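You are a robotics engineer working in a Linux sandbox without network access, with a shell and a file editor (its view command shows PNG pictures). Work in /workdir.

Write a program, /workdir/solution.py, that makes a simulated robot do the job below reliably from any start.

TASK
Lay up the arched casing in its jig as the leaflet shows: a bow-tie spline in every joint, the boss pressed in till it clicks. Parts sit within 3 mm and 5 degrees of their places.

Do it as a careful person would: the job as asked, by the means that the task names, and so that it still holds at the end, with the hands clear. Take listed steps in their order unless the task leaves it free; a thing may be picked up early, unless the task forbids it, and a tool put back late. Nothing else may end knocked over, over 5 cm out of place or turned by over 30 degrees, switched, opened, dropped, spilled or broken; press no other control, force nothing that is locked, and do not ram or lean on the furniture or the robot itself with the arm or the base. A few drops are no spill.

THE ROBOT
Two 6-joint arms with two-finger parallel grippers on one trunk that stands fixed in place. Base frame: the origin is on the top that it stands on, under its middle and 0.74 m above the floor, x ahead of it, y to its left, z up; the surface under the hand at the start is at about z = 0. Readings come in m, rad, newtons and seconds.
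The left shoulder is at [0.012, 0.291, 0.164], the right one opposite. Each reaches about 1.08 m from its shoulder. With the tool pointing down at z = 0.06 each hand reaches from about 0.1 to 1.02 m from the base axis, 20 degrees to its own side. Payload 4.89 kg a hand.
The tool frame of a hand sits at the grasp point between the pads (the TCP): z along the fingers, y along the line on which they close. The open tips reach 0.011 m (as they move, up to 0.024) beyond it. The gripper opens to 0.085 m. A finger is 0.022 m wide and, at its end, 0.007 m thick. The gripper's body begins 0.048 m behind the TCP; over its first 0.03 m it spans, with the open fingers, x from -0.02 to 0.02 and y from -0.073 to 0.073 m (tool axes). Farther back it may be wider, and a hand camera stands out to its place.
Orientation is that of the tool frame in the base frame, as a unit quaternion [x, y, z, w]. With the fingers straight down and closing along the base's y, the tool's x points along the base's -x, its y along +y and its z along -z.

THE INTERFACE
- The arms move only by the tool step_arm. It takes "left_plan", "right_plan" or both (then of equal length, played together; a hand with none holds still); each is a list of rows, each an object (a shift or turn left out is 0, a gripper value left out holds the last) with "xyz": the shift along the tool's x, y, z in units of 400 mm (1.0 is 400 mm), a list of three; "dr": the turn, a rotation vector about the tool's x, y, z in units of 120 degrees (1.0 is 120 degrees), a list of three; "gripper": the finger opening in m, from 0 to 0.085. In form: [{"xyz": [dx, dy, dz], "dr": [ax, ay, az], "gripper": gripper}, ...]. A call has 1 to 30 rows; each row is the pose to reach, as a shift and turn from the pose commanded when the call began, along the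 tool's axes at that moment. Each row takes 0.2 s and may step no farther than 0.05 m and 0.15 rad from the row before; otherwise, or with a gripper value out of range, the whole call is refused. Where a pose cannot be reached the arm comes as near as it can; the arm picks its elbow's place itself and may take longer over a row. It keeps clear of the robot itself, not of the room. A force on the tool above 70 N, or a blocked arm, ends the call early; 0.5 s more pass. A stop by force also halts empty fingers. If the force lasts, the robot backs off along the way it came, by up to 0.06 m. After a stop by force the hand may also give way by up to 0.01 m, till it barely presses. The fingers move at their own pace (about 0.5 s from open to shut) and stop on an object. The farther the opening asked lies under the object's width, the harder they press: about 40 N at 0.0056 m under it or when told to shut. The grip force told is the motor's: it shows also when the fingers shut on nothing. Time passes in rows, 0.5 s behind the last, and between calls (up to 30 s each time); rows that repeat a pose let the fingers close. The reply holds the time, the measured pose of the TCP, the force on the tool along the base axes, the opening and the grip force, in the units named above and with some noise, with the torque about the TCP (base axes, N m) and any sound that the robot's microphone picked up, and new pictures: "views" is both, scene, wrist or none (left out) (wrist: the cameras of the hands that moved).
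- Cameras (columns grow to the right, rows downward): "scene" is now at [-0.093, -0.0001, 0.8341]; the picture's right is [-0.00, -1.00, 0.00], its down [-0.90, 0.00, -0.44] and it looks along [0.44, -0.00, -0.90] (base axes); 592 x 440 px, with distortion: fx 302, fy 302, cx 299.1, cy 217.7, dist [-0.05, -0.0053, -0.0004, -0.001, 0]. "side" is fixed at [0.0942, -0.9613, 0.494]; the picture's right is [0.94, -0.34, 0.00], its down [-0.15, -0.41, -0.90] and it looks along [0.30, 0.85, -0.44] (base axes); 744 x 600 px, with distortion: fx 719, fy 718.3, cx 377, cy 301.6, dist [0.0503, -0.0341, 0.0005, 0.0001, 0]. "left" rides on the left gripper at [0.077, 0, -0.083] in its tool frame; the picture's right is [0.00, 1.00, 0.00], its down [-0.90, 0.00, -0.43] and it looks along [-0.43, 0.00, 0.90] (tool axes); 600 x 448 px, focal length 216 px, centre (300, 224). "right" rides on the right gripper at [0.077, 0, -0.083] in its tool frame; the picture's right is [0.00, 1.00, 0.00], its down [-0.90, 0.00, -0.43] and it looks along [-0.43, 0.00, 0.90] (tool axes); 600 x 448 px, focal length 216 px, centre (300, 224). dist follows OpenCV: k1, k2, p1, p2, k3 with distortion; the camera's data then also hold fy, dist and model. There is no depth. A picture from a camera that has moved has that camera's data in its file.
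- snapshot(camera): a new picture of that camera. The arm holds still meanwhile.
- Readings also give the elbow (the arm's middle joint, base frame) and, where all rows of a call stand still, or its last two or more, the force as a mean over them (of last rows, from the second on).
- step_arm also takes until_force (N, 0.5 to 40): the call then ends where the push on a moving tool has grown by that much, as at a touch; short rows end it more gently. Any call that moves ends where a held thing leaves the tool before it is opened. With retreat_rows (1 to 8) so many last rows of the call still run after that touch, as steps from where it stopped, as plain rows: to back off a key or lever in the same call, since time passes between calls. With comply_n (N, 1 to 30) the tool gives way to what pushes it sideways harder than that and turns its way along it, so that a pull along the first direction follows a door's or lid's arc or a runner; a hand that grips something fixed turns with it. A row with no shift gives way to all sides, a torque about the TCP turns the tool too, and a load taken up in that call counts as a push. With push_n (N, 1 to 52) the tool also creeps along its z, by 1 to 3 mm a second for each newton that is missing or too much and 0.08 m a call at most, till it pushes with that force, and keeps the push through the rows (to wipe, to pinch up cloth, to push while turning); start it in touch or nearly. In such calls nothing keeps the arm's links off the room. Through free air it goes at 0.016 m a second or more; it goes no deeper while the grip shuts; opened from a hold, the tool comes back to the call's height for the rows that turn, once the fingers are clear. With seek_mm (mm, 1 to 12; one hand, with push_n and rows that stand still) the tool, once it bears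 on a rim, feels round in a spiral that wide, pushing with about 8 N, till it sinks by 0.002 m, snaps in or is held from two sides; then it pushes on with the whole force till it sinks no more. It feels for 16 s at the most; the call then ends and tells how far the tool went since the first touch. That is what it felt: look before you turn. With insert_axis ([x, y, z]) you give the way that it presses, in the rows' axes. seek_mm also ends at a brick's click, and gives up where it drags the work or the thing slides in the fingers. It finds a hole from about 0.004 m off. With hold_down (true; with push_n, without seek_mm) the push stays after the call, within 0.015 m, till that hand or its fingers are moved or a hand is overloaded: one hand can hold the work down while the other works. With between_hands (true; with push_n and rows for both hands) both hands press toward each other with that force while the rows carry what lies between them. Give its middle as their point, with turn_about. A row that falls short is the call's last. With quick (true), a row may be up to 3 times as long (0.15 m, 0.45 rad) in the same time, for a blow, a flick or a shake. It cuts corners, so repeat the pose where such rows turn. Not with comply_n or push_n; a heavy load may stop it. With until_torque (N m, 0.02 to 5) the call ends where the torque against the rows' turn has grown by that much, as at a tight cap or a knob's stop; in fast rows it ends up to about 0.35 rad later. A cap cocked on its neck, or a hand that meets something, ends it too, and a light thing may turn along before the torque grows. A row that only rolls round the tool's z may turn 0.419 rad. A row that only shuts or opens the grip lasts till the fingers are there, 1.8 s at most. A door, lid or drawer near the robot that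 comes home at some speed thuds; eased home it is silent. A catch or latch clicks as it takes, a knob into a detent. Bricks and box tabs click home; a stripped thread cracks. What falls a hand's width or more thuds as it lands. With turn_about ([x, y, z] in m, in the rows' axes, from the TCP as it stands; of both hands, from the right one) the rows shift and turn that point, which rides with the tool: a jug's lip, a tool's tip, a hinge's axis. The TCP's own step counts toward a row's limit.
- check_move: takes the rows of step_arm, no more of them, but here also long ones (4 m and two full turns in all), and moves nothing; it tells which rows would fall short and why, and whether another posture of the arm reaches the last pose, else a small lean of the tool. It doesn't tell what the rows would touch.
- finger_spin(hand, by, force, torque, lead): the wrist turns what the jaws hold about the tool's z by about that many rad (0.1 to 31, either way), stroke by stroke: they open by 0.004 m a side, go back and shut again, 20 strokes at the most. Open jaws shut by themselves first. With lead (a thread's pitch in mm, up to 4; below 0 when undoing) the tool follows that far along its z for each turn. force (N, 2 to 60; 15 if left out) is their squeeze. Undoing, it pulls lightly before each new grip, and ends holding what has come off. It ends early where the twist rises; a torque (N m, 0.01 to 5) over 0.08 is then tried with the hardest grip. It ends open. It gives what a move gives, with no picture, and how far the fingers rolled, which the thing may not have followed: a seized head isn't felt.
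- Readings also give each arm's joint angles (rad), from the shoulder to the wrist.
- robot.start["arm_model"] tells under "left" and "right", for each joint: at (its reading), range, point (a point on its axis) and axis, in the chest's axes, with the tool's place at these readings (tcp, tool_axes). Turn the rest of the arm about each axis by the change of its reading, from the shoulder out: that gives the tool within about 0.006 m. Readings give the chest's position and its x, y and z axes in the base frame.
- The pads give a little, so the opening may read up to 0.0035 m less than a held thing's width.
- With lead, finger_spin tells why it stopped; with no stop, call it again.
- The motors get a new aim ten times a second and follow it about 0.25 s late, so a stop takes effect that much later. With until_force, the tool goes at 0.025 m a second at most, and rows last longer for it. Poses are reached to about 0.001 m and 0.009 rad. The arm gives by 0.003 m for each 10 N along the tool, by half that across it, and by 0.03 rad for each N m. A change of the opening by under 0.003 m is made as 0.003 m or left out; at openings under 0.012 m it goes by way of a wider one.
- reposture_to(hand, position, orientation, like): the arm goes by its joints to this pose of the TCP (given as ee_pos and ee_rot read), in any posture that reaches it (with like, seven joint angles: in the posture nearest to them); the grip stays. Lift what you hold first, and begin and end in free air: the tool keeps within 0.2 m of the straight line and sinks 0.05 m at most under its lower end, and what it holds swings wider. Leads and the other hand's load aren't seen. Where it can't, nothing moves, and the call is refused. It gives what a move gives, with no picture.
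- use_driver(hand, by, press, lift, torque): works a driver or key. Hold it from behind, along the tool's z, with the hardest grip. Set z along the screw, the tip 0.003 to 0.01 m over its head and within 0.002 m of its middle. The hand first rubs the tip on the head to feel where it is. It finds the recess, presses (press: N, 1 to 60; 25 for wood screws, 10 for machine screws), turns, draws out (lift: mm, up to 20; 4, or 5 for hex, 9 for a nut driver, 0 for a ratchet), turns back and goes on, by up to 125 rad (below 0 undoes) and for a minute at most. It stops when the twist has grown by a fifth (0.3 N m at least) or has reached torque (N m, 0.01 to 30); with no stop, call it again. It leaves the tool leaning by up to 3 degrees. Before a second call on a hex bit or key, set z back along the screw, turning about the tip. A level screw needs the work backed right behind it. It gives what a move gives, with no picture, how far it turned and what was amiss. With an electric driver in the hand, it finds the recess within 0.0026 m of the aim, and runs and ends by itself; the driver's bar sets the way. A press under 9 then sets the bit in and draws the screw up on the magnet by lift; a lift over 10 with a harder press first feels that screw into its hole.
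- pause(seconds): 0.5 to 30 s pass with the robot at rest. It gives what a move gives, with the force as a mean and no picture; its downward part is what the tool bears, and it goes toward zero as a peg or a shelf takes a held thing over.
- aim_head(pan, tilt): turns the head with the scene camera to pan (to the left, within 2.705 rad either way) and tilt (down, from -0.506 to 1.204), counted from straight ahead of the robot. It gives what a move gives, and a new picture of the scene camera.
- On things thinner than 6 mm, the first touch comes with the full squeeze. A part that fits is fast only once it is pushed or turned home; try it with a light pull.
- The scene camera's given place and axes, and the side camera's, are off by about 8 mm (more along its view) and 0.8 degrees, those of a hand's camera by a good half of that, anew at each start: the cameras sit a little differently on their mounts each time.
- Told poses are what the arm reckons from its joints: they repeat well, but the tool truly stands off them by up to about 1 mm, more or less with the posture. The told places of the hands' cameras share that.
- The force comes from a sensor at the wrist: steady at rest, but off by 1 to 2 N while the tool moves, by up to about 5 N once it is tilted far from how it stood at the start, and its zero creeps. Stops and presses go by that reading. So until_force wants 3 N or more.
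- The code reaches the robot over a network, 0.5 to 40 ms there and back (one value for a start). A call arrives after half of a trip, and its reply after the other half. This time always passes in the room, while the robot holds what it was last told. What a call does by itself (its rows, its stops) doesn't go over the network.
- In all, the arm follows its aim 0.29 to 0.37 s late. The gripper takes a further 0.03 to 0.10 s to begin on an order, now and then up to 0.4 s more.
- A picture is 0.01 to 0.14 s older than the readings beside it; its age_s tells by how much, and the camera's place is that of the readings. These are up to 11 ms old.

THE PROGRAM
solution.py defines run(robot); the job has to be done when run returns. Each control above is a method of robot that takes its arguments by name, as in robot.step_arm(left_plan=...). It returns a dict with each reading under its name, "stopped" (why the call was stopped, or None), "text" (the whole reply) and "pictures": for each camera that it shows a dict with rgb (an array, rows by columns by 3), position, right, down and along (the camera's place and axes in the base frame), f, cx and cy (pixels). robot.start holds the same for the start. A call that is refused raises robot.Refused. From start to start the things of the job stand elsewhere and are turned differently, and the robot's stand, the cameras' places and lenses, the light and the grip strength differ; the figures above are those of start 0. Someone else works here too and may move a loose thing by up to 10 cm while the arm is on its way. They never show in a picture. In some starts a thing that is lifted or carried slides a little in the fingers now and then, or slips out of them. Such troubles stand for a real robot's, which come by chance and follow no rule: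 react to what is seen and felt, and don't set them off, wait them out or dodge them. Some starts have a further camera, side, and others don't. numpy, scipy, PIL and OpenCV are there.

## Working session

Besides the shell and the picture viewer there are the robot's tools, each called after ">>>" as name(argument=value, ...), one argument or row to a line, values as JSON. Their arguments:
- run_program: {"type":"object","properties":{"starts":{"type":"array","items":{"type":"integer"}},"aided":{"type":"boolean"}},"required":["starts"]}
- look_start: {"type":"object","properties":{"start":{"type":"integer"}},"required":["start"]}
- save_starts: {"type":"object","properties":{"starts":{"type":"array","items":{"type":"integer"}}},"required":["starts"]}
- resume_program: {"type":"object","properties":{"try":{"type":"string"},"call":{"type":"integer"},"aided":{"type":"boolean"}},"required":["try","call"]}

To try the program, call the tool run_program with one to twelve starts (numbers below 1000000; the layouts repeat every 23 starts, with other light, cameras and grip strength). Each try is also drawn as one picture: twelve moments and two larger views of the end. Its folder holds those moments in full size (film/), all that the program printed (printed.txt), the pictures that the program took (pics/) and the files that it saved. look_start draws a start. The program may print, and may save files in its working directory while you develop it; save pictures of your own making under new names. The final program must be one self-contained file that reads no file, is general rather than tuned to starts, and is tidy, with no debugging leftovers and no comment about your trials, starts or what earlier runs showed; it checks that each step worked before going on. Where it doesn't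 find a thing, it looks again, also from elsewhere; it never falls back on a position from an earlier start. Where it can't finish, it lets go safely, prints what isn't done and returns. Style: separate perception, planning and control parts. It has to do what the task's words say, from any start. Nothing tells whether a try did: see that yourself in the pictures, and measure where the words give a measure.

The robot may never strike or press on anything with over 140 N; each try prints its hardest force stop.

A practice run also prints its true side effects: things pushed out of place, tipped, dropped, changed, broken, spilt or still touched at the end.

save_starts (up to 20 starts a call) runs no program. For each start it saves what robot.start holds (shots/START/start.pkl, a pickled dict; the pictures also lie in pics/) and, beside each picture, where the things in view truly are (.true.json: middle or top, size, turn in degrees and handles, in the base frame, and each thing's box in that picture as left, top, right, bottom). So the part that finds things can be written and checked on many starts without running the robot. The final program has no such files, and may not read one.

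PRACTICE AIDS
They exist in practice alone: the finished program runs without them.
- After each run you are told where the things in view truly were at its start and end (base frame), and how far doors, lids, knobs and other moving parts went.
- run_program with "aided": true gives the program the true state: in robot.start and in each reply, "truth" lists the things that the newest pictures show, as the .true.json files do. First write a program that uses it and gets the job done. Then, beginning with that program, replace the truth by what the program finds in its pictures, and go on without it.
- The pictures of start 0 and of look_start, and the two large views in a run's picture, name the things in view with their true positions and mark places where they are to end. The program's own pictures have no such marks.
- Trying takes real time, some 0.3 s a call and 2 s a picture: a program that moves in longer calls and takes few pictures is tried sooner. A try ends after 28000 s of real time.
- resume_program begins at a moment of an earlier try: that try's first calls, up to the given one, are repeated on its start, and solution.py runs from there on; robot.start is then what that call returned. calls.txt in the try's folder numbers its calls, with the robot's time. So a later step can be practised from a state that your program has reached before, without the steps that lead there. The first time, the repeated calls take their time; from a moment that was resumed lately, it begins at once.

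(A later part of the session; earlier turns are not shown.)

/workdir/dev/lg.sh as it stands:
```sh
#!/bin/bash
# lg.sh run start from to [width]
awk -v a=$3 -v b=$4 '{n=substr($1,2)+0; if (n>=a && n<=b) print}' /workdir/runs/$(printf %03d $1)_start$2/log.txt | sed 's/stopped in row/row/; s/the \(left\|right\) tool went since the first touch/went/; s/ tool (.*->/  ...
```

```bash
cd /workdir; cat src/70_job.py
```

```text
# ======================================================================================================
# The job
# ======================================================================================================

class Setback(Exception):
    """A step did not work, and may be tried again in another way."""


class Stuck(Exception):
    """The job cannot go on."""


class Scout:
    """Takes one hand at a time about the table, with the other parked, and keeps the map up to date."""
    HEAD_AIMS = ((0.0, 1.11), (0.3, 1.0), (-0.3, 1.0), (0.0, 0.85))
    JIG_VIEWS = np.array([[x, y, JIG_TOP] for x, y in ((0.12, 0), (0.12, 0.15), (-0.12, 0.15), (-0.12, 0))])

    def __init__(self, driver):
        self.driver, self.world, self.hand = driver, None, None
        self.mounts = {camera: np.eye(4) for camera in HANDS + ("scene",)}

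    # ---- moving about --------------------------------------------------------------------------------

    def withdraw_from_start(self):
        """Raise both hands above everything, and fold the arms away."""
        for hand in HANDS:
            start = self.driver.posture(hand)
            raised = np.r_[start[:2], max(start[2], 0.33), start[3:]]
            folded = np.r_[start[0], PARKED[1], 0.38, PARKED[3:5], start[5]]
            postures = sampled(hand, [start, raised, folded, PARKED])
            if postures is None or not self.driver.move(hand, Arm(hand, postures).tools[2::2], FASTEST, WIDEST):
                raise Stuck(f"the {hand} arm cannot be folded away")

    def use(self, hand):
        """Make a hand the working one, or none, parking the other."""
        if self.hand not in (None, hand) and not self.travel(PARKED):
            raise Setback(f"the {self.hand} arm cannot get out of the way")
        self.hand = hand

    def travel(self, posture, gap=WIDEST, load=None):
        """Bring the working hand to a posture through free space; load: the points of a part that it carries."""
        driver, hand = self.driver, self.hand
        for _ in range(3):
            path = Space(self.world, hand).path(driver.posture(hand), posture, gap, load)
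            if path and driver.move(hand, path + path[-1:], FASTEST, gap if load is None else None):
                return True
            if load is not None and not driver.holding(hand):
                break
            self.back_off(0.03, until_force=15)
        return False

    def back_off(self, distance=STANDOFF, **options):
        """Leave a part or a place: first straight up, then along the tool's way out."""
        tool = self.driver.told[self.hand]
        self.driver.move(self.hand, [moved(tool, 0.006 * UP), moved(tool, distance * way_out(tool))], 0.015, **options)

    # ---- looking -------------------------------------------------------------------------------------

    def arms(self):
        return [Arm(hand, self.driver.posture(hand), self.driver.gap(hand)) for hand in HANDS]

    def view(self, camera, picture=None, arms=None):
        """A new picture of a camera, or an earlier one with the arms as they stood then."""
        blocks = [corners for arm in arms or self.arms() for corners in robot_blocks(arm, camera)]
        return View(picture or self.driver.picture(camera), self.mounts[camera], blocks + MAST_FOOT + [MAST])

    def look(self):
        """Take a picture with the working hand and bring the map up to date."""
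        view = self.view(self.hand)
        self.world.read_close_view(view, self.hand)
        return view

    def look_at(self, point):
        """Look down on a point, from another side than the hand faces now."""
        for hand in sorted(HANDS, key=lambda hand: hand != self.hand):
            postures, tools = viewpoints(Space(self.world, hand), [point], [0.2], [0, -0.3, 0.3])
            turns = np.array([norm(turn_between(self.driver.tool(hand), tool)) for tool in tools])
            for posture in postures[np.argsort(np.abs(turns - 1))[:2]]:
                self.use(hand)
                if self.travel(posture):
                    return self.look()
        raise Setback("a place cannot be looked at")

    def survey(self):
        """Find the table, the jig and the leaflet from the head, then measure the jig with both hands."""
        for pan, tilt in self.HEAD_AIMS:
            picture = self.driver.aim_head(pan, tilt)
            view = self.view("scene", picture)
            blue = view.table_warmth()
            table = None if blue is None else find_table(view, blue)
            jig, leaflet = (None if table is None else find(view, blue, table) for find in (find_jig, find_leaflet))
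            if jig and leaflet:
                break
        else:
            raise Stuck("the jig or the leaflet was not found")
        self.world = World(table, jig, leaflet)
        arms = self.arms()
        shots = [(hand, shot) for hand in HANDS[::-1] for shot in self._calibrate_hand(hand)]
        for reaches in ((12, 8, 5, 3), (3, 2, 2)):
            self.mounts["scene"] = calibrate([view], self.mounts["scene"], self.world.jig, 1e-5, reaches)[0]
            view = self.view("scene", picture, arms)
        self.world = World(find_table(view, blue), self.world.jig, find_leaflet(view, blue, table) or leaflet)
        self.world.read_overview(view)
        for hand, shot in shots:
            self.world.read_close_view(self.view(hand, *shot), hand)
        self._search_table(14)

    def _calibrate_hand(self, hand):
        """Learn how a hand's camera sits on its mount; returns the pictures taken for it."""
        self.use(hand)
        jig, shots = self.world.jig, []
        for posture in calibration_postures(Space(self.world, hand), jig):
            if self.travel(posture):
                shots.append((self.driver.picture(hand), self.arms()))
        if len(shots) < 3:
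            raise Stuck(f"the {hand} hand cannot get a look at the jig")
        for reaches in ((20, 14, 10, 6, 4), (4, 3, 2, 2)):
            views = [self.view(hand, *shot) for shot in shots]
            self.mounts[hand], jig.pose, support = calibrate(views, self.mounts[hand], jig, 0.02, reaches)
        if support < 0.45:
            raise Stuck(f"the {hand} hand's camera does not make out the jig")
        return shots

    def find_missing(self, last_seen):
        """Look for the parts that are not on the map: where one was last seen, all over the table, and on the jig."""
        world = self.world
        if last_seen is not None:
            self._search_about(last_seen * [1, 1, 0] + JIG_TOP * UP)
        if world.lacking():
            self.use(None)
            world.read_overview(self.view("scene"))
            self._search_table(5)
        for point in apply(world.jig.pose, self.JIG_VIEWS):
            self._search_about(point)
        self._search_table(8)

    def _search_about(self, point):
        """Look at a point from two sides, for missing parts on the table and on the jig."""
        views = [self.look_at(point) for _ in range(2) if self.world.lacking()]
        for shape in self.world.lacking():
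            self.world.find_on_jig(views, shape, point)

    def _search_table(self, looks):
        """Look with the hands wherever a part is most likely to lie, till all are known."""
        for _ in range(looks):
            if not self.world.lacking():
                return
            options = [(worth * (1 if hand == self.hand else 0.5), hand, posture, shown) for hand in HANDS
                       for worth, posture, shown in search_views(Space(self.world, hand), self.world)]
            for _, hand, posture, shown in sorted(options, key=lambda option: -option[0]):
                self.use(hand)
                if self.travel(posture):
                    self.look()
                    self.world.doubt[shown] *= 0.4
                    break


class Joiner(Scout):
    """Fills the slots one by one.

    load: the part in the fingers, as it lay before, and its carry; tried: the tool poses used for the present slot.
    """
    TRIES_PER_SLOT = 20

    def __init__(self, driver):
        super().__init__(driver)
        self.load, self.tried, self.last_seen = None, [], None

    def assemble(self):
        self.withdraw_from_start()
        self.survey()
        for slot in self.world.slots:
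            self.fill(slot)
        self.review()

    def fill(self, slot):
        """Bring a part into a slot, by way of a free spot on the table if it cannot be taken there directly."""
        self.tried, trouble = [], "no way to it was found"
        for _ in range(self.TRIES_PER_SLOT):
            try:
                if self.load:
                    self.put_aside()
                if self.last_seen is not None or not any(part.shape is slot.shape for part in self.world.loose):
                    last_seen, self.last_seen = self.last_seen, None
                    self.find_missing(last_seen)
                part, carry = self.choose(slot)
                if carry.kind == "drag":
                    self.drag(part, carry)
                elif carry.kind == "shift":
                    self.take(part, carry)
                    self.set_down(carry.goal)
                else:
                    self.take(part, carry)
                    self.seat(slot)
            except Setback as setback:
                trouble = setback
            if slot.part:
                return
        raise Stuck(f"at the {slot.name}, {trouble}")

    def choose(self, slot):
        """The cheapest untried carry that brings a part into a slot, or else to a better place; with its part."""
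        parts = [part for part in self.world.loose if part.shape is slot.shape]
        if not parts:
            raise Setback(f"no {slot.shape.name} was found")
        all_moves = [Moves(self.world, hand, part) for part in parts for hand in HANDS]
        for direct in (True, False):
            options = []
            for moves in all_moves:
                way = norm(moves.part.middle - self.driver.tool(moves.hand)[:3, 3])
                extra = 0.9 * (moves.hand != self.hand) + 0.5 * way - 20 * moves.part.raised
                for carries in [moves.to_slot(slot)] if direct else [moves.to_table(), moves.by_dragging()]:
                    carry = self._first_untried(carries, moves.part.pose)
                    options += [(carry.cost + extra, moves.part, carry)] if carry else []
            if options:
                return min(options, key=lambda option: option[0])[1:]
        self.tried = []
        for part in parts:
            self.look_at(part.middle)
        raise Setback(f"no {slot.shape.name} can be reached")

    def _first_untried(self, carries, *poses):
        """The first carry whose tool pose, at its goal and at these poses of the part, was not used before."""
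        for carry in carries:
            tools = [pose @ carry.hold for pose in (carry.goal, *poses)]
            if not any(hand == carry.hand and alike(tool, other) for hand, other in self.tried for tool in tools):
                return carry
        return None

    # ---- picking up and putting down -----------------------------------------------------------------

    def hover(self, tool, gap):
        """Bring the hand to where it can go straight in to a tool pose."""
        load = self.load and apply(inv(self.load[1].hold), self.load[0].shape.corners)
        arrived = self.travel(posture_for(self.hand, moved(tool, STANDOFF * way_out(tool))), gap, load)
        self.check_load()
        if not arrived or not self.driver.can_reach(self.hand, [moved(tool, 0.03 * way_out(tool)), tool]):
            self.tried.append((self.hand, tool))
            raise Setback("the hand cannot get there")

    def check_load(self):
        """Notice if the carried part has left the fingers."""
        if self.load and not self.driver.holding(self.hand):
            self.lose(self.load[0].shape, self.driver.tool(self.hand)[:3, 3])
            self.back_off(0.04)
            raise Setback("a part slipped out of the fingers")

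    def lose(self, shape, last_seen):
        """Note that a part has to be looked for, and may have fallen over."""
        self.load, self.last_seen = None, last_seen
        self.world.upset.add(shape)

    def approach(self, part, carry):
        """Look at a part from close by, then bring the fingers to it; returns the part as it is known now."""
        driver, hand = self.driver, carry.hand
        self.use(hand)
        self.hover(part.pose @ carry.hold, carry.opening)
        self.tried.append((hand, part.pose @ carry.hold))
        self.look()
        seen = self.world.same_part(part)
        if seen is None:
            self.last_seen = part.middle
            raise Setback("a part is not where it was")
        if not Moves(self.world, hand, seen).has_room(carry):
            raise Setback("there is no room for the fingers")
        tool = seen.pose @ carry.hold
        driver.move(hand, [moved(tool, 0.035 * way_out(tool))])
        if not driver.move(hand, [tool], until_force=8):
            self.give_up_on(seen, "the fingers met something")
        return seen

    def give_up_on(self, part, reason):
        """Leave a part that did not feel as expected, and see how it lies."""
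        self.back_off()
        self.world.upset.add(part.shape)
        self.last_seen = part.middle
        self.look()
        raise Setback(reason)

    def take(self, part, carry):
        """Grip a part and lift it."""
        part = self.approach(part, carry)
        hold = settled_hold(inv(part.pose) @ self.driver.tool(self.hand), carry.hold)
        if abs(self.driver.fingers(self.hand, 0) - carry.width) > 0.004:
            self.driver.fingers(self.hand, carry.opening)
            self.give_up_on(part, "the fingers did not shut on the part")
        self.world.loose.remove(part)
        self.load = part, carry._replace(hold=hold)
        self.back_off()
        self.check_load()

    def let_go(self):
        """Open the fingers as far as there is room, and leave the carried part; returns its pose as felt."""
        self.check_load()
        (_, carry), self.load = self.load, None
        tool = self.driver.tool(self.hand)
        roomy = Space(self.world, self.hand).room_along(moved(tool, 0.002 * UP)[None], carry.opening)[0] > 0
        self.driver.fingers(self.hand, carry.opening if roomy else carry.width + RELEASE)
        self.back_off()
        return tool @ inv(carry.hold)

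    def set_down(self, goal):
        """Stand the carried part on the table, and see how it stands."""
        part, carry = self.load
        tool = goal @ carry.hold
        self.hover(tool, carry.width)
        self.driver.move(self.hand, [moved(tool, 0.03 * way_out(tool))])
        self.driver.move(self.hand, [moved(tool, 0.003 * UP), moved(tool, -0.005 * UP)], until_force=5)
        self.let_go()
        self.expect(Thing(part.shape, goal))

    def put_aside(self):
        """Be rid of a part that could not be seated as it is held."""
        part, carry = self.load
        carry = self._first_untried(Moves(self.world, self.hand, part).to_table(carry))
        self.set_down(carry.goal if carry else part.pose)

    def expect(self, part):
        """Put a part on the map where the hand has left it, and check it."""
        self.world.loose.append(part)
        self.world.upset.add(part.shape)
        self.last_seen = part.middle
        self.look()

    def drag(self, part, carry):
        """Slide a part over the table, with the shut fingertips pressing on its top."""
        part = self.approach(part, carry)
        start = self.driver.tool(self.hand)[:3, 3]
        self.driver.press(self.hand, 5, 6, slide=(carry.goal - part.pose)[:3, 3] * [1, 1, 0])
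        shift = (self.driver.tool(self.hand)[:3, 3] - start) * [1, 1, 0]
        self.back_off()
        self.world.loose.remove(part)
        self.expect(Thing(part.shape, moved(part.pose, shift)))

    # ---- seating -------------------------------------------------------------------------------------

    def seat(self, slot):
        """Put the carried part into its slot, and check that it sits there."""
        driver, hand, shape = self.driver, self.hand, slot.shape
        part, carry = self.load
        lift = flat(z=shape.proud)
        hold = inv(self.world.place_of(slot) @ lift) @ carry.goal @ carry.hold
        driver.sounds.clear()
        for _ in range(3):
            self.hover(self.world.place_of(slot) @ lift @ hold, carry.width)
            view = self.view(hand)
            hold = measure_hold(view, driver.tool(hand), shape, hold, carry.width)
            if hold is None:
                raise Setback("the part cannot be made out in the fingers")
            self.load = part, carry._replace(hold=hold)
            goal = self.world.goal_for(view, slot, Thing(shape, driver.tool(hand) @ inv(hold)))
            if goal is None:
                raise Setback("the slot cannot be made out")
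            tool = goal @ lift @ hold
            if Space(self.world, hand).room_along(moved(tool, 0.002 * UP)[None], carry.width)[0] < -0.002:
                raise Setback("the part has shifted too far in the fingers")
            if self.insert(shape, goal @ lift, hold):
                break
            self.back_off()
        else:
            raise Setback("the part does not go in")
        felt = self.let_go()
        if shape is BOSS and self.click_in(Thing(shape, felt)):
            slot.part = Thing(shape, self.world.place_of(slot))
        else:
            self.confirm(slot, felt)

    def insert(self, shape, goal, hold):
        """Lower a part into its place by feel; True if it went all the way."""
        driver, hand = self.driver, self.hand

        def at(outward, above):
            return goal @ flat(0, outward, above) @ hold

        def offset():
            return (inv(goal) @ driver.tool(hand) @ inv(hold))[:3, 3]

        entry = shape.sunk - shape.proud + 0.0025
        if shape is SEGMENT:
            # A segment is a wedge: brought in from outside the arch, it clears its neighbours and lines them up.
            driver.move(hand, [at(0.01, THICK + 0.008)])
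            if not driver.move(hand, [at(0.01, entry), at(0, entry)], until_force=8) and offset()[1] > 0.002:
                return False
        else:
            driver.move(hand, [at(0, entry + 0.012)])
        driver.align(hand, at(0, entry))
        driver.move(hand, [at(0, -0.001)], 0.003, until_force=10)
        self.check_load()
        if offset()[2] > 0.0015:
            driver.press(hand, 10)
        if offset()[2] > 0.0015:
            driver.press(hand, 12, seek_mm=3)
            if shape is SEGMENT:
                driver.move(hand, [moved(driver.told[hand], -offset()[0] * goal[:3, 0])], until_force=5)
        return offset()[2] < 0.0025

    def click_in(self, boss):
        """Press the boss home with the shut fingertips; True if it clicked."""
        driver, hand = self.driver, self.hand
        options = presses(Space(self.world, hand), boss.crown, [0, 0.15, -0.15])
        if options and not self._clicked():
            present = driver.told[hand]
            _, tool = min(options, key=lambda option: option[0] + 0.3 * norm(turn_between(option[1], present)))
            driver.fingers(hand, 0)
            self.hover(tool, 0)
            driver.move(hand, [moved(tool, 0.012 * UP)])
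            driver.align(hand, moved(tool, 0.004 * UP))
            for force in (35, 50):
                if not self._clicked():
                    driver.press(hand, force, 12)
            self.back_off()
        return self._clicked()

    def _clicked(self):
        return bool(self.driver.sounds) and self.driver.sounds[-1] != "pop"

    def confirm(self, slot, felt):
        """See whether a part sits in its slot, from a second side if the first picture leaves doubt."""
        part, seated = self.world.inspect(self.view(self.hand), slot, felt)
        if not seated:
            part, seated = self.world.inspect(self.look_at(felt[:3, 3]), slot, felt)
        if seated:
            slot.part = part
        elif part:
            self.world.loose.append(part)
            raise Setback("the part does not sit in its slot")
        else:
            self.lose(slot.shape, felt[:3, 3])
            raise Setback("the part is not seen in its slot")

    # ---- ending --------------------------------------------------------------------------------------

    def review(self):
        """Look the finished arch over, and strike out any part that is not seen to sit in its slot."""
        unseen = list(self.world.slots)
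        for slot in 2 * self.world.slots:
            if slot in unseen:
                view = self.look_at(slot.part.middle)
                unseen = [other for other in unseen if not self.world.shows_seated(view, other)]
        for slot in unseen:
            slot.part = None

    def wind_up(self):
        """Put down whatever is still held, and fold the arms away."""
        for _ in range(3):
            try:
                if self.load:
                    self.put_aside()
                return self.use(None)
            except Setback:
                continue
        if self.load:
            self.driver.move(self.hand, [moved(self.driver.told[self.hand], -0.3 * UP)], until_force=5)
            self.driver.fingers(self.hand, self.load[1].opening)
            self.back_off()


def run(robot):
    joiner = Joiner(Driver(robot))
    for step in (joiner.assemble, joiner.wind_up):
        try:
            step()
        except (Setback, Stuck, robot.Refused) as reason:
            print(f"Stopped: {reason}.")
    slots = joiner.world.slots if joiner.world else make_slots()
    missing = [slot.name for slot in slots if not slot.part]
    print("Not done: " + ", ".join(missing) + "." if missing else "The casing is laid up, and the boss is home.")
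```

```bash
cd /workdir; cat build.sh sab.sh; cat src/90_dev.py; cat dev/pic.py dev/lk.py dev/grab.py; ls runs | tail -3; ls runs/* | tail -20
```

```text
#!/bin/bash
# build.sh [dev]: join the sections into solution.py (dev adds the recorder)
cd /workdir
python - <<'P'
import glob
open('dev/sol.py','w').write('\n\n\n'.join(open(f).read().strip('\n') for f in sorted(glob.glob('src/[1-8]*.py')))+'\n')
P
cp dev/sol.py solution.py
[ "$1" = dev ] && cat src/9*.py >> solution.py
exit 0
#!/bin/bash
cd /workdir; ./build.sh dev; sed -i "s/^_SABOTAGE = 0$/_SABOTAGE = $1/" solution.py; grep -n "^_SABOTAGE" solution.py; date


# ---------------------------------------------------------------- development recorder (not in the final file)
import pickle, sys, time, traceback
np.set_printoptions(precision=1, suppress=True, linewidth=200)
_LOG, _CALLS, _LINES = [], [0], []


def _say(*a):
    line = ' '.join(str(x) for x in (f'#{_CALLS[0]}',) + a)
    _LINES.append(line)
    if _ECHO[0]: print(line, flush=True)
_ECHO = [False]
_SABOTAGE = 0


def _pose(T):
    return f"({T[0,3]*1000:.1f},{T[1,3]*1000:.1f},{T[2,3]*1000:.1f} yaw{np.degrees(np.arctan2(T[1,0],T[0,0])):.1f} tilt{np.degrees(np.arccos(np.clip(T[2,2],-1,1))):.1f})"


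def _d(a, b):
    return f"{(inv(a) @ b)[:3,3]*1000}mm {np.degrees(turn_between(a, b))}deg"


class _Rec:
    def __init__(s, r):
        s.r, s.start, s.Refused, s.last = r, r.start, r.Refused, r.start
        s.rng = np.random.default_rng(int(r.start['pictures']['scene']['rgb'].sum()))
        _LOG.append(('start', {}, s._strip(r.start)))

    @staticmethod
    def _strip(rep):
        out = dict(rep)
        out['pictures'] = {c: dict(p, rgb=cv2.imencode('.png', np.ascontiguousarray(p['rgb']))[1]) for c, p in (rep.get('pictures') or {}).items()}
        return out

    def __getattr__(s, name):
        def call(**kw):
            _CALLS[0] += 1
            if name == 'step_arm' and _SABOTAGE and not _ECHO[0] and len(kw) == 1:
                (key, rows), = kw.items(); h = key[:-5]; last = s.last
                g = last[h + '_finger_gap']; p = _SABOTAGE * (0.25 if g > 0.04 else 2 if 0.023 < g < 0.03 else 1)
                if last[h + '_gripper_force'] > 10 and g > 0.008 and len(rows) > 4 and last[h + '_ee_pos'][2] > 0.07 and s.rng.random() < p and _TROUBLE.count('SAB') < 7:
                    n = int(s.rng.integers(len(rows) // 3, len(rows))); _say('SABOTAGE'); _TROUBLE.append('SAB')
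                    rows = rows + rows[-1:] * max(0, n + 6 - len(rows))
                    kw = {key: [dict(r, gripper=0.085 if k < n + 2 else 0.0) if k >= n else r for k, r in enumerate(rows)]}
            rep = getattr(s.r, name)(**kw)
            if name == 'step_arm': s.last = rep
            if not _ECHO[0]: _LOG.append((name, kw, s._strip(rep)))
            extra = [l for l in rep['text'].split('\n') if l and not l.startswith(('left_', 'right_', 'chest', 'head', 'clock', 'right joints', 'left joints', 'stops so far'))]
            if name == 'step_arm' and (extra or rep['stopped']) or name == 'check_move' and 'short' in rep['text']:
                h = 'left' if 'left_plan' in kw else 'right'
                _say('   ', name, {k: v for k, v in kw.items() if 'plan' not in k and k != 'insert_axis'}, [e.replace('the force on the tool changed by as much as was asked', 'TOUCH').split('; the commanded')[0] for e in extra], rep.get(h + '_ee_pos'), rep.get(h + '_ft_force'), rep.get(h + '_finger_gap'))
            return rep
        return call


def _spy(owner, name, show, before=None):
    f = owner[name] if isinstance(owner, dict) else getattr(owner, name)
    def g(*a, **k):
        if before and before(*a, **k): _say(before(*a, **k))
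        r = f(*a, **k)
        t = show and show(r, *a, **k)
        if t: _say(t)
        return r
    if isinstance(owner, dict): owner[name] = g
    else: setattr(owner, name, g)


_G = globals()
_spy(_G, 'calibrate', lambda r, v, m, j, s, reaches: reaches[0] < 6 and f"calibrate n{len(v)} {_d(np.eye(4), r[0])} jig {_pose(r[1])} support {r[2]:.2f}")
_spy(_G, 'measure_hold', lambda r, v, t, s, h, w: f"  hold {'NONE' if r is None else _d(h, r)}")
_spy(World, 'goal_for', lambda r, w, v, s, c: f"  goal {'NONE' if r is None else _d(w.jig.pose @ s.pose, r)}")
_spy(World, 'inspect', lambda r, w, v, s, g: f"  inspect {s.name} {'NONE' if r[0] is None else _d(w.jig.pose @ s.pose, r[0].pose)} {r[1]}")
_spy(Scout, 'look', lambda r, j: f"  look {j.hand} {len(j.world.loose)} known, lacking {[s.name for s in j.world.lacking()]} strays {len(j.world.strays)}")
_spy(Joiner, 'choose', lambda r, j, s: f"{r[1].kind.upper()} {r[0].shape.name} {_pose(r[0].pose)} {r[1].hand} w{r[1].width} cost {r[1].cost:.1f} lean {np.degrees(np.arccos(min(1, -(r[0].pose @ r[1].hold)[2, 2]))):.0f} -> {_pose(r[1].goal)}")
_spy(Joiner, 'insert', lambda r, j, s, g, h: f"  insert {r} {_d(g, j.driver.tool(j.hand) @ inv(h))}")
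_spy(Joiner, 'fill', None, lambda j, s: f"== {s.name} t={j.driver.reading['clock']}")
_spy(Joiner, 'set_down', None, lambda j, g: f"  set down at {_pose(g)}")
_spy(Scout, 'travel', lambda r, *a, **k: not r and '  TRAVEL FAILED')
_spy(Scout, 'find_missing', None, lambda j, p: j.world.lacking() and f"FIND MISSING {[s.name for s in j.world.lacking()]} {p}")
_spy(World, 'find_on_jig', lambda r, w, v, s, c: f"  on jig {s.name}: {s not in w.lacking() and _pose(w.loose[-1].pose)}")
_TROUBLE = []
def _setback(s, text): _say('SETBACK', text); _TROUBLE.append(f'#{_CALLS[0]} {text}'); Exception.__init__(s, text)
Setback.__init__ = _setback
_run = run


def run(robot):
    t0 = time.time()
    try:
        _run(_Rec(robot))
    except Exception:
        _say(traceback.format_exc()); print(traceback.format_exc()[-1200:])
    finally:
        if not _ECHO[0]:
            pickle.dump(_LOG, open('calls.pkl', 'wb'))
            open('log.txt', 'w').write('\n'.join(_LINES) + '\n')
            print(_CALLS[0], 'calls', round(time.time() - t0), 's real', round(time.process_time()), 's cpu', '; '.join(t.replace('a part slipped out of the fingers', 'slip') for t in _TROUBLE)[:400])
import sys; from rec import *
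ims=[]
for a in sys.argv[1:]:
    run,k=a.rsplit('#',1); log=load(run)
    for c,p in unpack(log[int(k)][2])['pictures'].items(): ims.append(cv2.resize(p['rgb'][:,:,::-1],(600,448)))
ims+=[np.zeros_like(ims[0])]*(len(ims)%2 if len(ims)>1 else 0)
cv2.imwrite('/workdir/view/a.png', ims[0] if len(ims)==1 else np.vstack([np.hstack(ims[k:k+2]) for k in range(0,len(ims),2)]))
import sys; sys.path.insert(0,'/workdir/dev')
from rec import *
from sol import *
SH={s.name:s for s in PART_SHAPES}
def world(st):
    w=World(st['table'],Thing(JIG,st['jig']),Thing(LEAFLET,st['leaflet']))
    for s,p in zip(w.slots,st['slots']): s.part=None if p is None else Thing(s.shape,p.copy())
    w.loose=[Thing(SH[n],p.copy(),d) for n,p,d in st['loose']]; w.upset={SH[n] for n in st['upset']}; w.blue={k:list(v) for k,v in st['blue'].items()}; w.bare=st['bare'].copy()
    return w
_C={}
def looks(run): return {l['k']:l for l in pickle.load(open(f'/workdir/dev/data/looks_{run}.pkl','rb'))}
def get(run,k):
    if run not in _C: _C.clear(); _C[run]=(load(run),looks(run))
    log,L=_C[run]; l=L[k]; j=k-1
    while log[j][0]!='step_arm': j-=1
    class R: start=log[j][2]
    s=Scout(Driver(R)); s.mounts[l['hand']]=l['mount']; rep=unpack(log[k][2])
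    return world(l['state']),s.view(l['hand'],rep['pictures'][l['hand']]),l['hand'],rep.get('truth',[])
def rgb(view): return np.clip(view.light**(1/2.2)-10,0,255).astype(np.uint8).copy()
def draw(img,view,thing,col=(0,255,0),z=1,o=(0,0)):
    cv2.polylines(img,np.round((view.project(apply(thing.pose,thing.shape.edges))+0.5-o)*z*16).astype(np.int32),False,col,1,cv2.LINE_AA,4)
def sheet(ims,n,name='a'):
    ims=list(ims)
    while len(ims)%n: ims.append(ims[0]*0)
    cv2.imwrite(f'/workdir/view/{name}.png',np.vstack([np.hstack(ims[i:i+n]) for i in range(0,len(ims),n)])[...,::-1])
"""Replay a run with its own code and store (call, hand, picture, mount, arms, world) for each look."""
import sys; sys.path.insert(0,'/workdir/dev')
from replay import *
import io
def state(w):
    return dict(table=w.table,jig=w.jig.pose.copy(),leaflet=w.leaflet.pose.copy(),slots=[None if s.part is None else s.part.pose.copy() for s in w.slots],
                loose=[(p.shape.name,p.pose.copy(),p.seen_from) for p in w.loose],upset=[s.name for s in w.upset],blue={k:list(v) for k,v in w.blue.items()},bare=w.bare.copy())
if __name__=='__main__':
  for run in sys.argv[1:]:
    m=module(run); out=[]; f=m.Scout.look
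    def g(s):
        st=state(s.world) ; k=m.FAKE.k+1
        out.append(dict(k=k,hand=s.hand,mount=s.mounts[s.hand].copy(),state=st)); return f(s)
    m.Scout.look=g; play(m,run)
    pickle.dump(out,open(f'/workdir/dev/data/looks_{run}.pkl','wb')); print(run,len(out))
016_start61
016_start62
016_start64

runs/016_start62:
calls.pkl
calls.txt
film
film.png
log.txt
pics
printed.txt
solution.py

runs/016_start64:
calls.pkl
calls.txt
film
film.png
log.txt
pics
printed.txt
solution.py
```

```bash
cd /workdir/dev; python pic.py '16:59#160' '16:59#162' '16:59#169' '16:59#157' 2>&1 | tail -3
```

```text
(no output)
```

View /workdir/view/a.png

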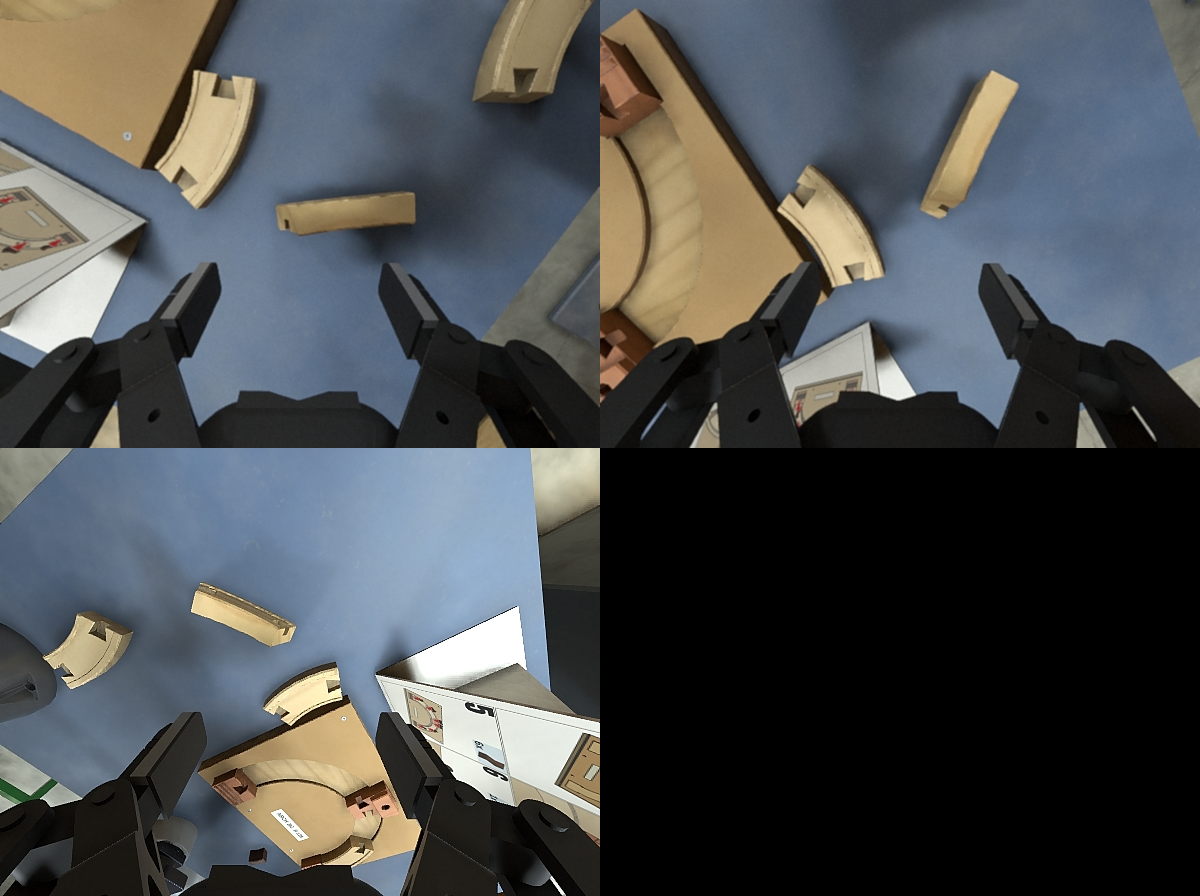

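```bash
cd /workdir/dev; ./lg.sh 16 50 36 240 170 | grep -v "look .* lacking \['keystone'\]" | head -90
```

```text
#37 look right 14 known, lacking [] strays 0
#37 == keystone t=94.5
#37 SEAT keystone (392.4,-398.7,-0.0 yaw70.4 tilt0.0) right w0.079 cost 0.0 lean 0 -> (422.7,-130.4,18.0 yaw-90.1 tilt0.0)
#41 look right 14 known, lacking [] strays 0
#46 step_arm {} ['row 8 (right hand): the held thing left the tool'] [0.4238, -0.325, 0.0876] [0.1, -0.5, 0.3] 0.0
#46 TRAVEL FAILED
#47 SETBACK a part slipped out of the fingers
#47 FIND MISSING ['keystone'] [ 0.4 -0.3 0.1]
#51 on jig keystone: False
#71 on jig keystone: False
#75 on jig keystone: False
#79 on jig keystone: False
#83 on jig keystone: False
#103 TRAVEL FAILED
#106 TRAVEL FAILED
#111 SETBACK no keystone was found
#111 FIND MISSING ['keystone'] None
#133 on jig keystone: False
#137 on jig keystone: False
#141 on jig keystone: False
#149 on jig keystone: False
#172 TRAVEL FAILED
#179 SETBACK no keystone was found
#179 FIND MISSING ['keystone'] None
#203 on jig keystone: False
#207 on jig keystone: (409.4,-361.5,10.6 yaw24.0 tilt27.7)
#209 look right 14 known, lacking [] strays 1
#209 SETBACK no keystone can be reached
#209 SHIFT keystone (409.4,-361.5,10.6 yaw24.0 tilt27.7) right w0.058 cost 8.3 lean 39 -> (631.4,-548.1,0.0 yaw24.0 tilt0.0)
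#212 look right 14 known, lacking [] strays 0
#212 SETBACK a part is not where it was
#212 SEAT keystone (410.9,-373.4,0.0 yaw27.0 tilt0.0) right w0.058 cost 5.1 lean 20 -> (422.7,-130.4,18.0 yaw-90.1 tilt0.0)
#215 SETBACK a part is not where it was
#215 FIND MISSING ['keystone'] [ 0.4 -0.4 0. ]
#217 look right 14 known, lacking [] strays 0
#217 SEAT keystone (411.6,-372.7,0.0 yaw25.8 tilt0.0) right w0.058 cost 5.1 lean 20 -> (422.7,-130.4,18.0 yaw-90.1 tilt0.0)
#221 SETBACK a part is not where it was
#221 FIND MISSING ['keystone'] [ 0.4 -0.4 0. ]
#225 on jig keystone: (411.0,-366.2,13.6 yaw24.2 tilt19.6)
#229 look right 14 known, lacking [] strays 0
#229 SETBACK no keystone can be reached
#229 SEAT keystone (410.2,-366.3,13.6 yaw23.4 tilt19.6) right w0.058 cost 3.3 lean 12 -> (422.7,-130.4,18.0 yaw-90.1 tilt0.0)
#232 look right 14 known, lacking [] strays 0
#240 hold [-0.4 0.1 -0.4]mm [ 0.1 0. -0.2]deg
#240 goal [-0.6 0.1 -0.1]mm [ 0. -0. 0.1]deg
```

```bash
cd /workdir/dev; ./lg.sh 16 54 65 130 170 | head -50; ./lg.sh 16 54 335 440 170 | head -70
```

```text
#66 look right 14 known, lacking [] strays 0
#66 == keystone t=179.3
#66 SEAT keystone (366.4,-349.0,-0.0 yaw-1.6 tilt0.0) right w0.079 cost 0.0 lean 0 -> (422.5,20.0,18.0 yaw-89.8 tilt0.0)
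#69 look right 14 known, lacking [] strays 0
#73 step_arm {} ['row 5 (right hand): the held thing left the tool'] [0.3651, -0.3477, 0.0806] [-0.6, -0.2, -0.8] 0.0016
#74 SETBACK a part slipped out of the fingers
#74 FIND MISSING ['keystone'] [ 0.4 -0.3 0.1]
#76 look right 14 known, lacking [] strays 0
#76 SEAT keystone (365.8,-351.9,-0.0 yaw-1.0 tilt0.0) right w0.079 cost 0.0 lean 0 -> (422.5,20.0,18.0 yaw-89.8 tilt0.0)
#79 look right 14 known, lacking [] strays 0
#87 hold [ 0.4 -0.8 -0.8]mm [-0.2 -0.5 0.4]deg
#87 goal [ 1.6 -0.6 -0.2]mm [ 0. 0. -0.1]deg
#90 insert True [ 0. -0. 0.3]mm [ 0.2 -0. -0.1]deg
#93 inspect keystone [-0.5 -0.1 -0.5]mm [ 0.1 -0.1 0.1]deg True
#93 == right impost t=222.6
#93 SEAT impost (473.5,-357.8,-0.1 yaw-96.6 tilt0.0) right w0.06 cost 0.0 lean 0 -> (233.4,-134.6,18.0 yaw-89.8 tilt0.0)
#96 look right 13 known, lacking [] strays 0
#103 hold [ 0. -0.6 0.3]mm [0. 0.1 0. ]deg
#103 goal [-0.7 -0.9 0.3]mm [-0. 0. 0.1]deg
#106 step_arm {'until_force': 10} ['row 4 (right hand): TOUCH'] [0.2336, -0.1343, 0.046] [-1.0, -0.4, 0.4] 0.06
#106 insert True [-0.2 0. 0.1]mm [-0.2 0. 0. ]deg
#109 inspect right impost [-0.2 0.6 -0.2]mm [-0.1 -0. -0.1]deg True
#109 == left impost t=243.4
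#109 SEAT impost (272.3,-333.0,0.0 yaw-178.4 tilt0.0) right w0.048 cost 1.2 lean 10 -> (232.4,173.4,18.0 yaw-89.8 tilt0.0)
#113 look right 12 known, lacking [] strays 0
#120 hold [-0.1 -0.3 -0.2]mm [-0.1 -0.4 -0.2]deg
#120 goal [-1.4 0.9 -0.2]mm [ 0.1 -0.1 -0. ]deg
#127 step_arm {'push_n': 12, 'seek_mm': 3} ['went: [-0.0002, -0.0015, 0.0006]', 'row 4 (right hand): SANK'] [0.2329, 0.1776, 0.052] [-0.8, 1.2, 0.1] 0.048
#127 insert True [0.2 0. 2.3]mm [ 0.1 0.7 -0.4]deg
#130 inspect left impost [1. 1. 0.1]mm [ 0. 0.2 -0.3]deg True
#130 == lower right segment t=275.8
#130 SEAT segment (427.7,334.9,-0.0 yaw-99.8 tilt0.0) right w0.0525 cost 0.0 lean 0 -> (310.7,-124.8,18.0 yaw-159.6 tilt0.0)
#337 look right 2 known, lacking [] strays 0
#342 step_arm {} ['row 10 (right hand): the held thing left the tool'] [0.4337, -0.0412, 0.1208] [0.1, -0.7, -0.8] 0.0
#342 TRAVEL FAILED
#343 SETBACK a part slipped out of the fingers
#343 FIND MISSING ['spline'] [ 0.4 -0. 0.1]
#345 look right 1 known, lacking ['spline'] strays 0
#349 look right 1 known, lacking ['spline'] strays 0
#349 on jig spline: (393.7,-99.2,33.2 yaw79.6 tilt30.7)
#349 SHIFT spline (393.7,-99.2,33.2 yaw79.6 tilt30.7) right w0.036 cost 4.4 lean 29 -> (398.0,-271.0,0.0 yaw79.6 tilt0.0)
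#352 look right 2 known, lacking [] strays 0
#352 SETBACK a part is not where it was
#352 SHIFT spline (393.7,-99.2,33.2 yaw79.6 tilt30.7) right w0.036 cost 4.4 lean 29 -> (398.0,-271.0,0.0 yaw79.6 tilt0.0)
#356 look right 2 known, lacking [] strays 0
#360 set down at (398.0,-271.0,0.0 yaw79.6 tilt0.0)
#364 step_arm {'until_force': 5} ['row 3 (right hand): TOUCH'] [0.3994, -0.2663, 0.0331] [0.6, 0.1, 1.0] 0.0364
#367 look right 2 known, lacking [] strays 0
#367 SHIFT spline (397.2,-283.1,10.0 yaw71.7 tilt90.0) right w0.036 cost 6.5 lean 30 -> (428.0,-281.0,0.0 yaw71.7 tilt0.0)
#370 look right 2 known, lacking [] strays 0
#374 set down at (428.0,-281.0,0.0 yaw71.7 tilt0.0)
#378 step_arm {'until_force': 5} ['row 3 (right hand): TOUCH'] [0.4217, -0.3001, 0.0236] [-0.7, -2.1, 1.2] 0.036
#381 look right 2 known, lacking [] strays 0
#381 SEAT spline (429.6,-281.1,0.0 yaw71.6 tilt0.0) right w0.0166 cost 1.0 lean 0 -> (408.9,44.1,30.0 yaw9.2 tilt0.0)
#384 look right 2 known, lacking [] strays 0
#391 hold [-0.2 0. -0. ]mm [ 0. 0. -0.]deg
#391 goal [0.5 0.2 0.8]mm [-0.2 -0.1 0.1]deg
#394 step_arm {'until_force': 10} ['row 5 (right hand): TOUCH'] [0.4091, 0.0447, 0.0748] [-0.2, 0.0, -0.6] 0.0168
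#396 step_arm {'push_n': 12, 'seek_mm': 3} ['went: [-0.0004, -0.0019, 0.0]'] [0.4087, 0.043, 0.0668] [-3.2, 5.0, 6.3] 0.0164
#396 insert True [-0.7 -1.9 -0.7]mm [-0.5 -0.3 -0.1]deg
#399 inspect top left spline [ 0.3 -0.9 0.1]mm [ 0.1 -0.1 0.1]deg True
#399 == boss t=727.3
#399 SEAT boss (415.0,-428.0,0.0 yaw0.4 tilt0.0) right w0.027 cost 0.0 lean 0 -> (445.4,20.1,43.0 yaw-89.8 tilt0.0)
#402 look right 1 known, lacking [] strays 0
#410 hold [-0.1 -0.1 0. ]mm [-0. 0. 0.]deg
#410 goal [1.7 0.9 0.4]mm [-0. 0.2 -0. ]deg
#413 step_arm {'until_force': 10} ['row 3 (right hand): TOUCH'] [0.4464, 0.0186, 0.0772] [0.0, -0.3, -0.1] 0.028
#415 step_arm {'push_n': 12, 'seek_mm': 3} ['went: [-0.0013, 0.0005, -0.0043]', 'row 4 (right hand): SANK'] [0.4449, 0.0194, 0.0727] [1.0, -0.7, -0.5] 0.028
#415 insert True [-0.9 -0.9 -1.9]mm [ 0.4 -0.2 -0.3]deg
#424 step_arm {'push_n': 35} ['heard: snap'] [0.4463, 0.0202, 0.0836] [-4.9, -3.7, 35.0] 0.0
#427 look right 0 known, lacking [] strays 0
#427 inspect keystone [ 0.4 0.2 -0.4]mm [ 0. -0.2 -1.2]deg True
#427 inspect upper right segment [ 1.1 0.4 -0.5]mm [ 0.8 0.4 -0.8]deg True
#427 inspect upper left segment [-0.4 -0.2 -0.2]mm [-0. -0. 0.2]deg True
#427 inspect middle right spline [-0.2 -0.5 0. ]mm [ 0.2 0. -0.1]deg True
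#427 inspect top right spline [-0.1 -0.5 0.1]mm [ 0. -0. -0.6]deg True
#427 inspect top left spline [-0.1 -0.2 0. ]mm [ 0. -0.1 -0. ]deg True
#427 inspect boss [-0. 0.6 0.1]mm [-0. -0. -0.]deg True
#429 look right 0 known, lacking [] strays 0
#429 inspect right impost [ 0.3 0.4 -0. ]mm [ 0. -0. -0.3]deg True
#429 inspect lower right segment [-0.2 -0.2 -0.2]mm [ 0.1 -0.2 0.2]deg True
#429 inspect bottom right spline [-0.1 0.9 -0. ]mm [-0.2 0.1 -0.2]deg True
#431 look right 0 known, lacking [] strays 0
#431 inspect left impost [-0. 0.7 0.1]mm [-0.1 0. -0.3]deg True
#431 inspect lower left segment [-0.3 -0.3 -0.1]mm [-1. -0.2 -0. ]deg True
#431 inspect bottom left spline [ 0.4 -0.1 0. ]mm [ 0. -0.1 -0.1]deg True
#431 inspect middle left spline [ 0.4 -0.3 0.1]mm [-0. -0. -0.2]deg True
```

```bash
cd /workdir/dev; python pic.py '16:50#49' '16:50#51' '16:50#212' '16:50#232'
```

```text
(no output)
```

View /workdir/view/a.png

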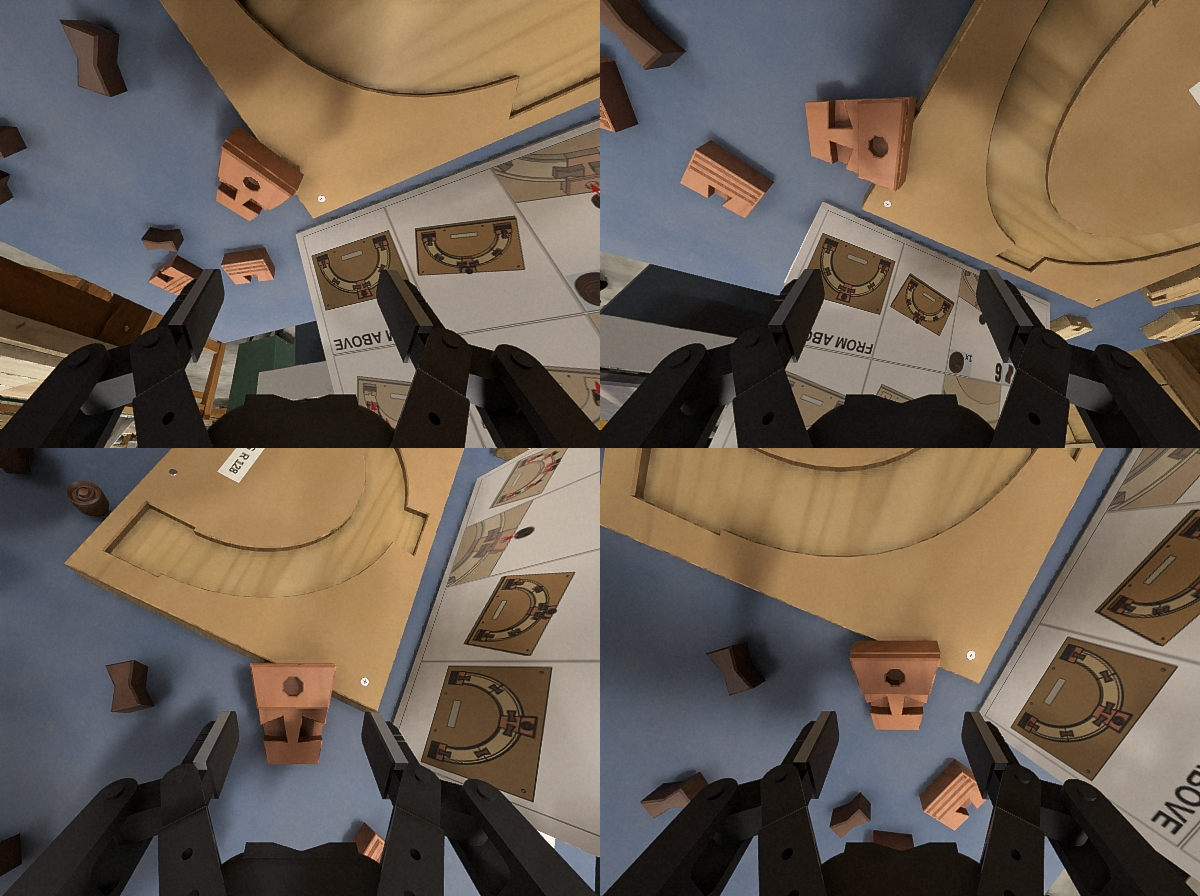

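```bash
cd /workdir/dev; cat t_onjig.py; cat replay.py; cat rec.py; (time python grab.py 16:50 ) 2>&1 | tail -4
```

```text
from lk import *
import time
def test(run,k1,k2,shape,centre=None,show=None):
    _,v1,_,_=get(run,k1); w,v2,h,t=get(run,k2); shape=SH[shape]
    w.loose=[p for p in w.loose if not (p.shape is shape and (p.raised or not p.upright))]; n=len(w.loose)
    centre=v2.on_plane(np.array([[300,150.]]),JIG_TOP)[0] if centre is None else centre
    t0=time.time(); w.find_on_jig([v1,v2],shape,centre); p=w.loose[-1] if len(w.loose)>n else None
    tr=p and min(t,key=lambda x:norm(p.middle-x['centre']))
    print(run,k1,k2,round(time.time()-t0,1),'s',p and ((p.middle*1000).round(),round(np.degrees(tilt_of(p.pose))),'true',np.round(np.array(tr['centre'])*1000),tr['tilt']),flush=True)
    if show is not None and p:
        for v in (v1,v2):
            c=np.clip(v.project(p.middle[None])[0].astype(int),50,v.size-50); im=cv2.resize(rgb(v)[c[1]-50:c[1]+50,c[0]-50:c[0]+50],None,fx=2,fy=2); draw(im,v,p,z=2,o=c-50); show.append(im)
if __name__=='__main__':
    ks=[k for k in looks('12:19') if k>=356]; show=[]
    test('12:16',100,102,'impost',show=show); test('12:16',104,106,'impost',show=show)
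    for a,b in list(zip(ks,ks[1:]))[::2]: test('12:19',a,b,'spline',show=show)
    sheet(show[:24],6)
"""Replay a recorded run through the code that made it (or the current one), collecting perception inputs."""
import sys, copy, types, glob, pickle
sys.path.insert(0, '/workdir/dev')
from rec import *
class End(BaseException): pass
class Fake:
    class Refused(Exception): pass
    def __init__(s, log, upto=None): s.log, s.k, s.start, s.upto = log, 0, unpack(log[0][2]), upto or len(log) - 1
    def __getattr__(s, name):
        def call(**kw):
            s.k += 1
            if s.k > s.upto or s.log[s.k][0] != name: print('replay ends at', s.k); raise End
            return unpack(s.log[s.k][2])
        return call
def module(run, current=False, dev=False):
    d = folder(run)
    src = open('/workdir/dev/sol.py' if current else d + '/solution.py').read()
    src = src.split('# ---------------------------------------------------------------- development')[0]
    if dev: src += open('/workdir/src/90_dev.py').read()
    m = types.ModuleType('sol'); sys.modules['sol'] = m
    exec(compile(src, '/workdir/dev/sol.py' if current else d + '/solution.py', 'exec'), m.__dict__)
    if dev: m._ECHO[0] = True
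    return m
def play(m, run, upto=None):
    f = Fake(load(run), upto); m.FAKE = f
    try: m.run(f)
    except End: pass
if __name__ == '__main__':
    play(module(sys.argv[1], 'cur' in sys.argv, True), sys.argv[1], int(sys.argv[2]) if sys.argv[2:] and sys.argv[2].isdigit() else None)
import pickle, cv2, numpy as np, glob
def folder(run):
    n, _, s = str(run).partition(':')
    return sorted(glob.glob(f'/workdir/runs/{int(n):03d}_' + (f'start{s}' if s else '*')))[0]
def load(run): return pickle.load(open(folder(run) + '/calls.pkl', 'rb'))
def unpack(rep):
    out = dict(rep)
    out['pictures'] = {c: dict(p, rgb=cv2.imdecode(p['rgb'], cv2.IMREAD_UNCHANGED)) for c, p in rep['pictures'].items()}
    return out

real	1m27.046s
user	1m26.124s
sys	0m1.223s
```

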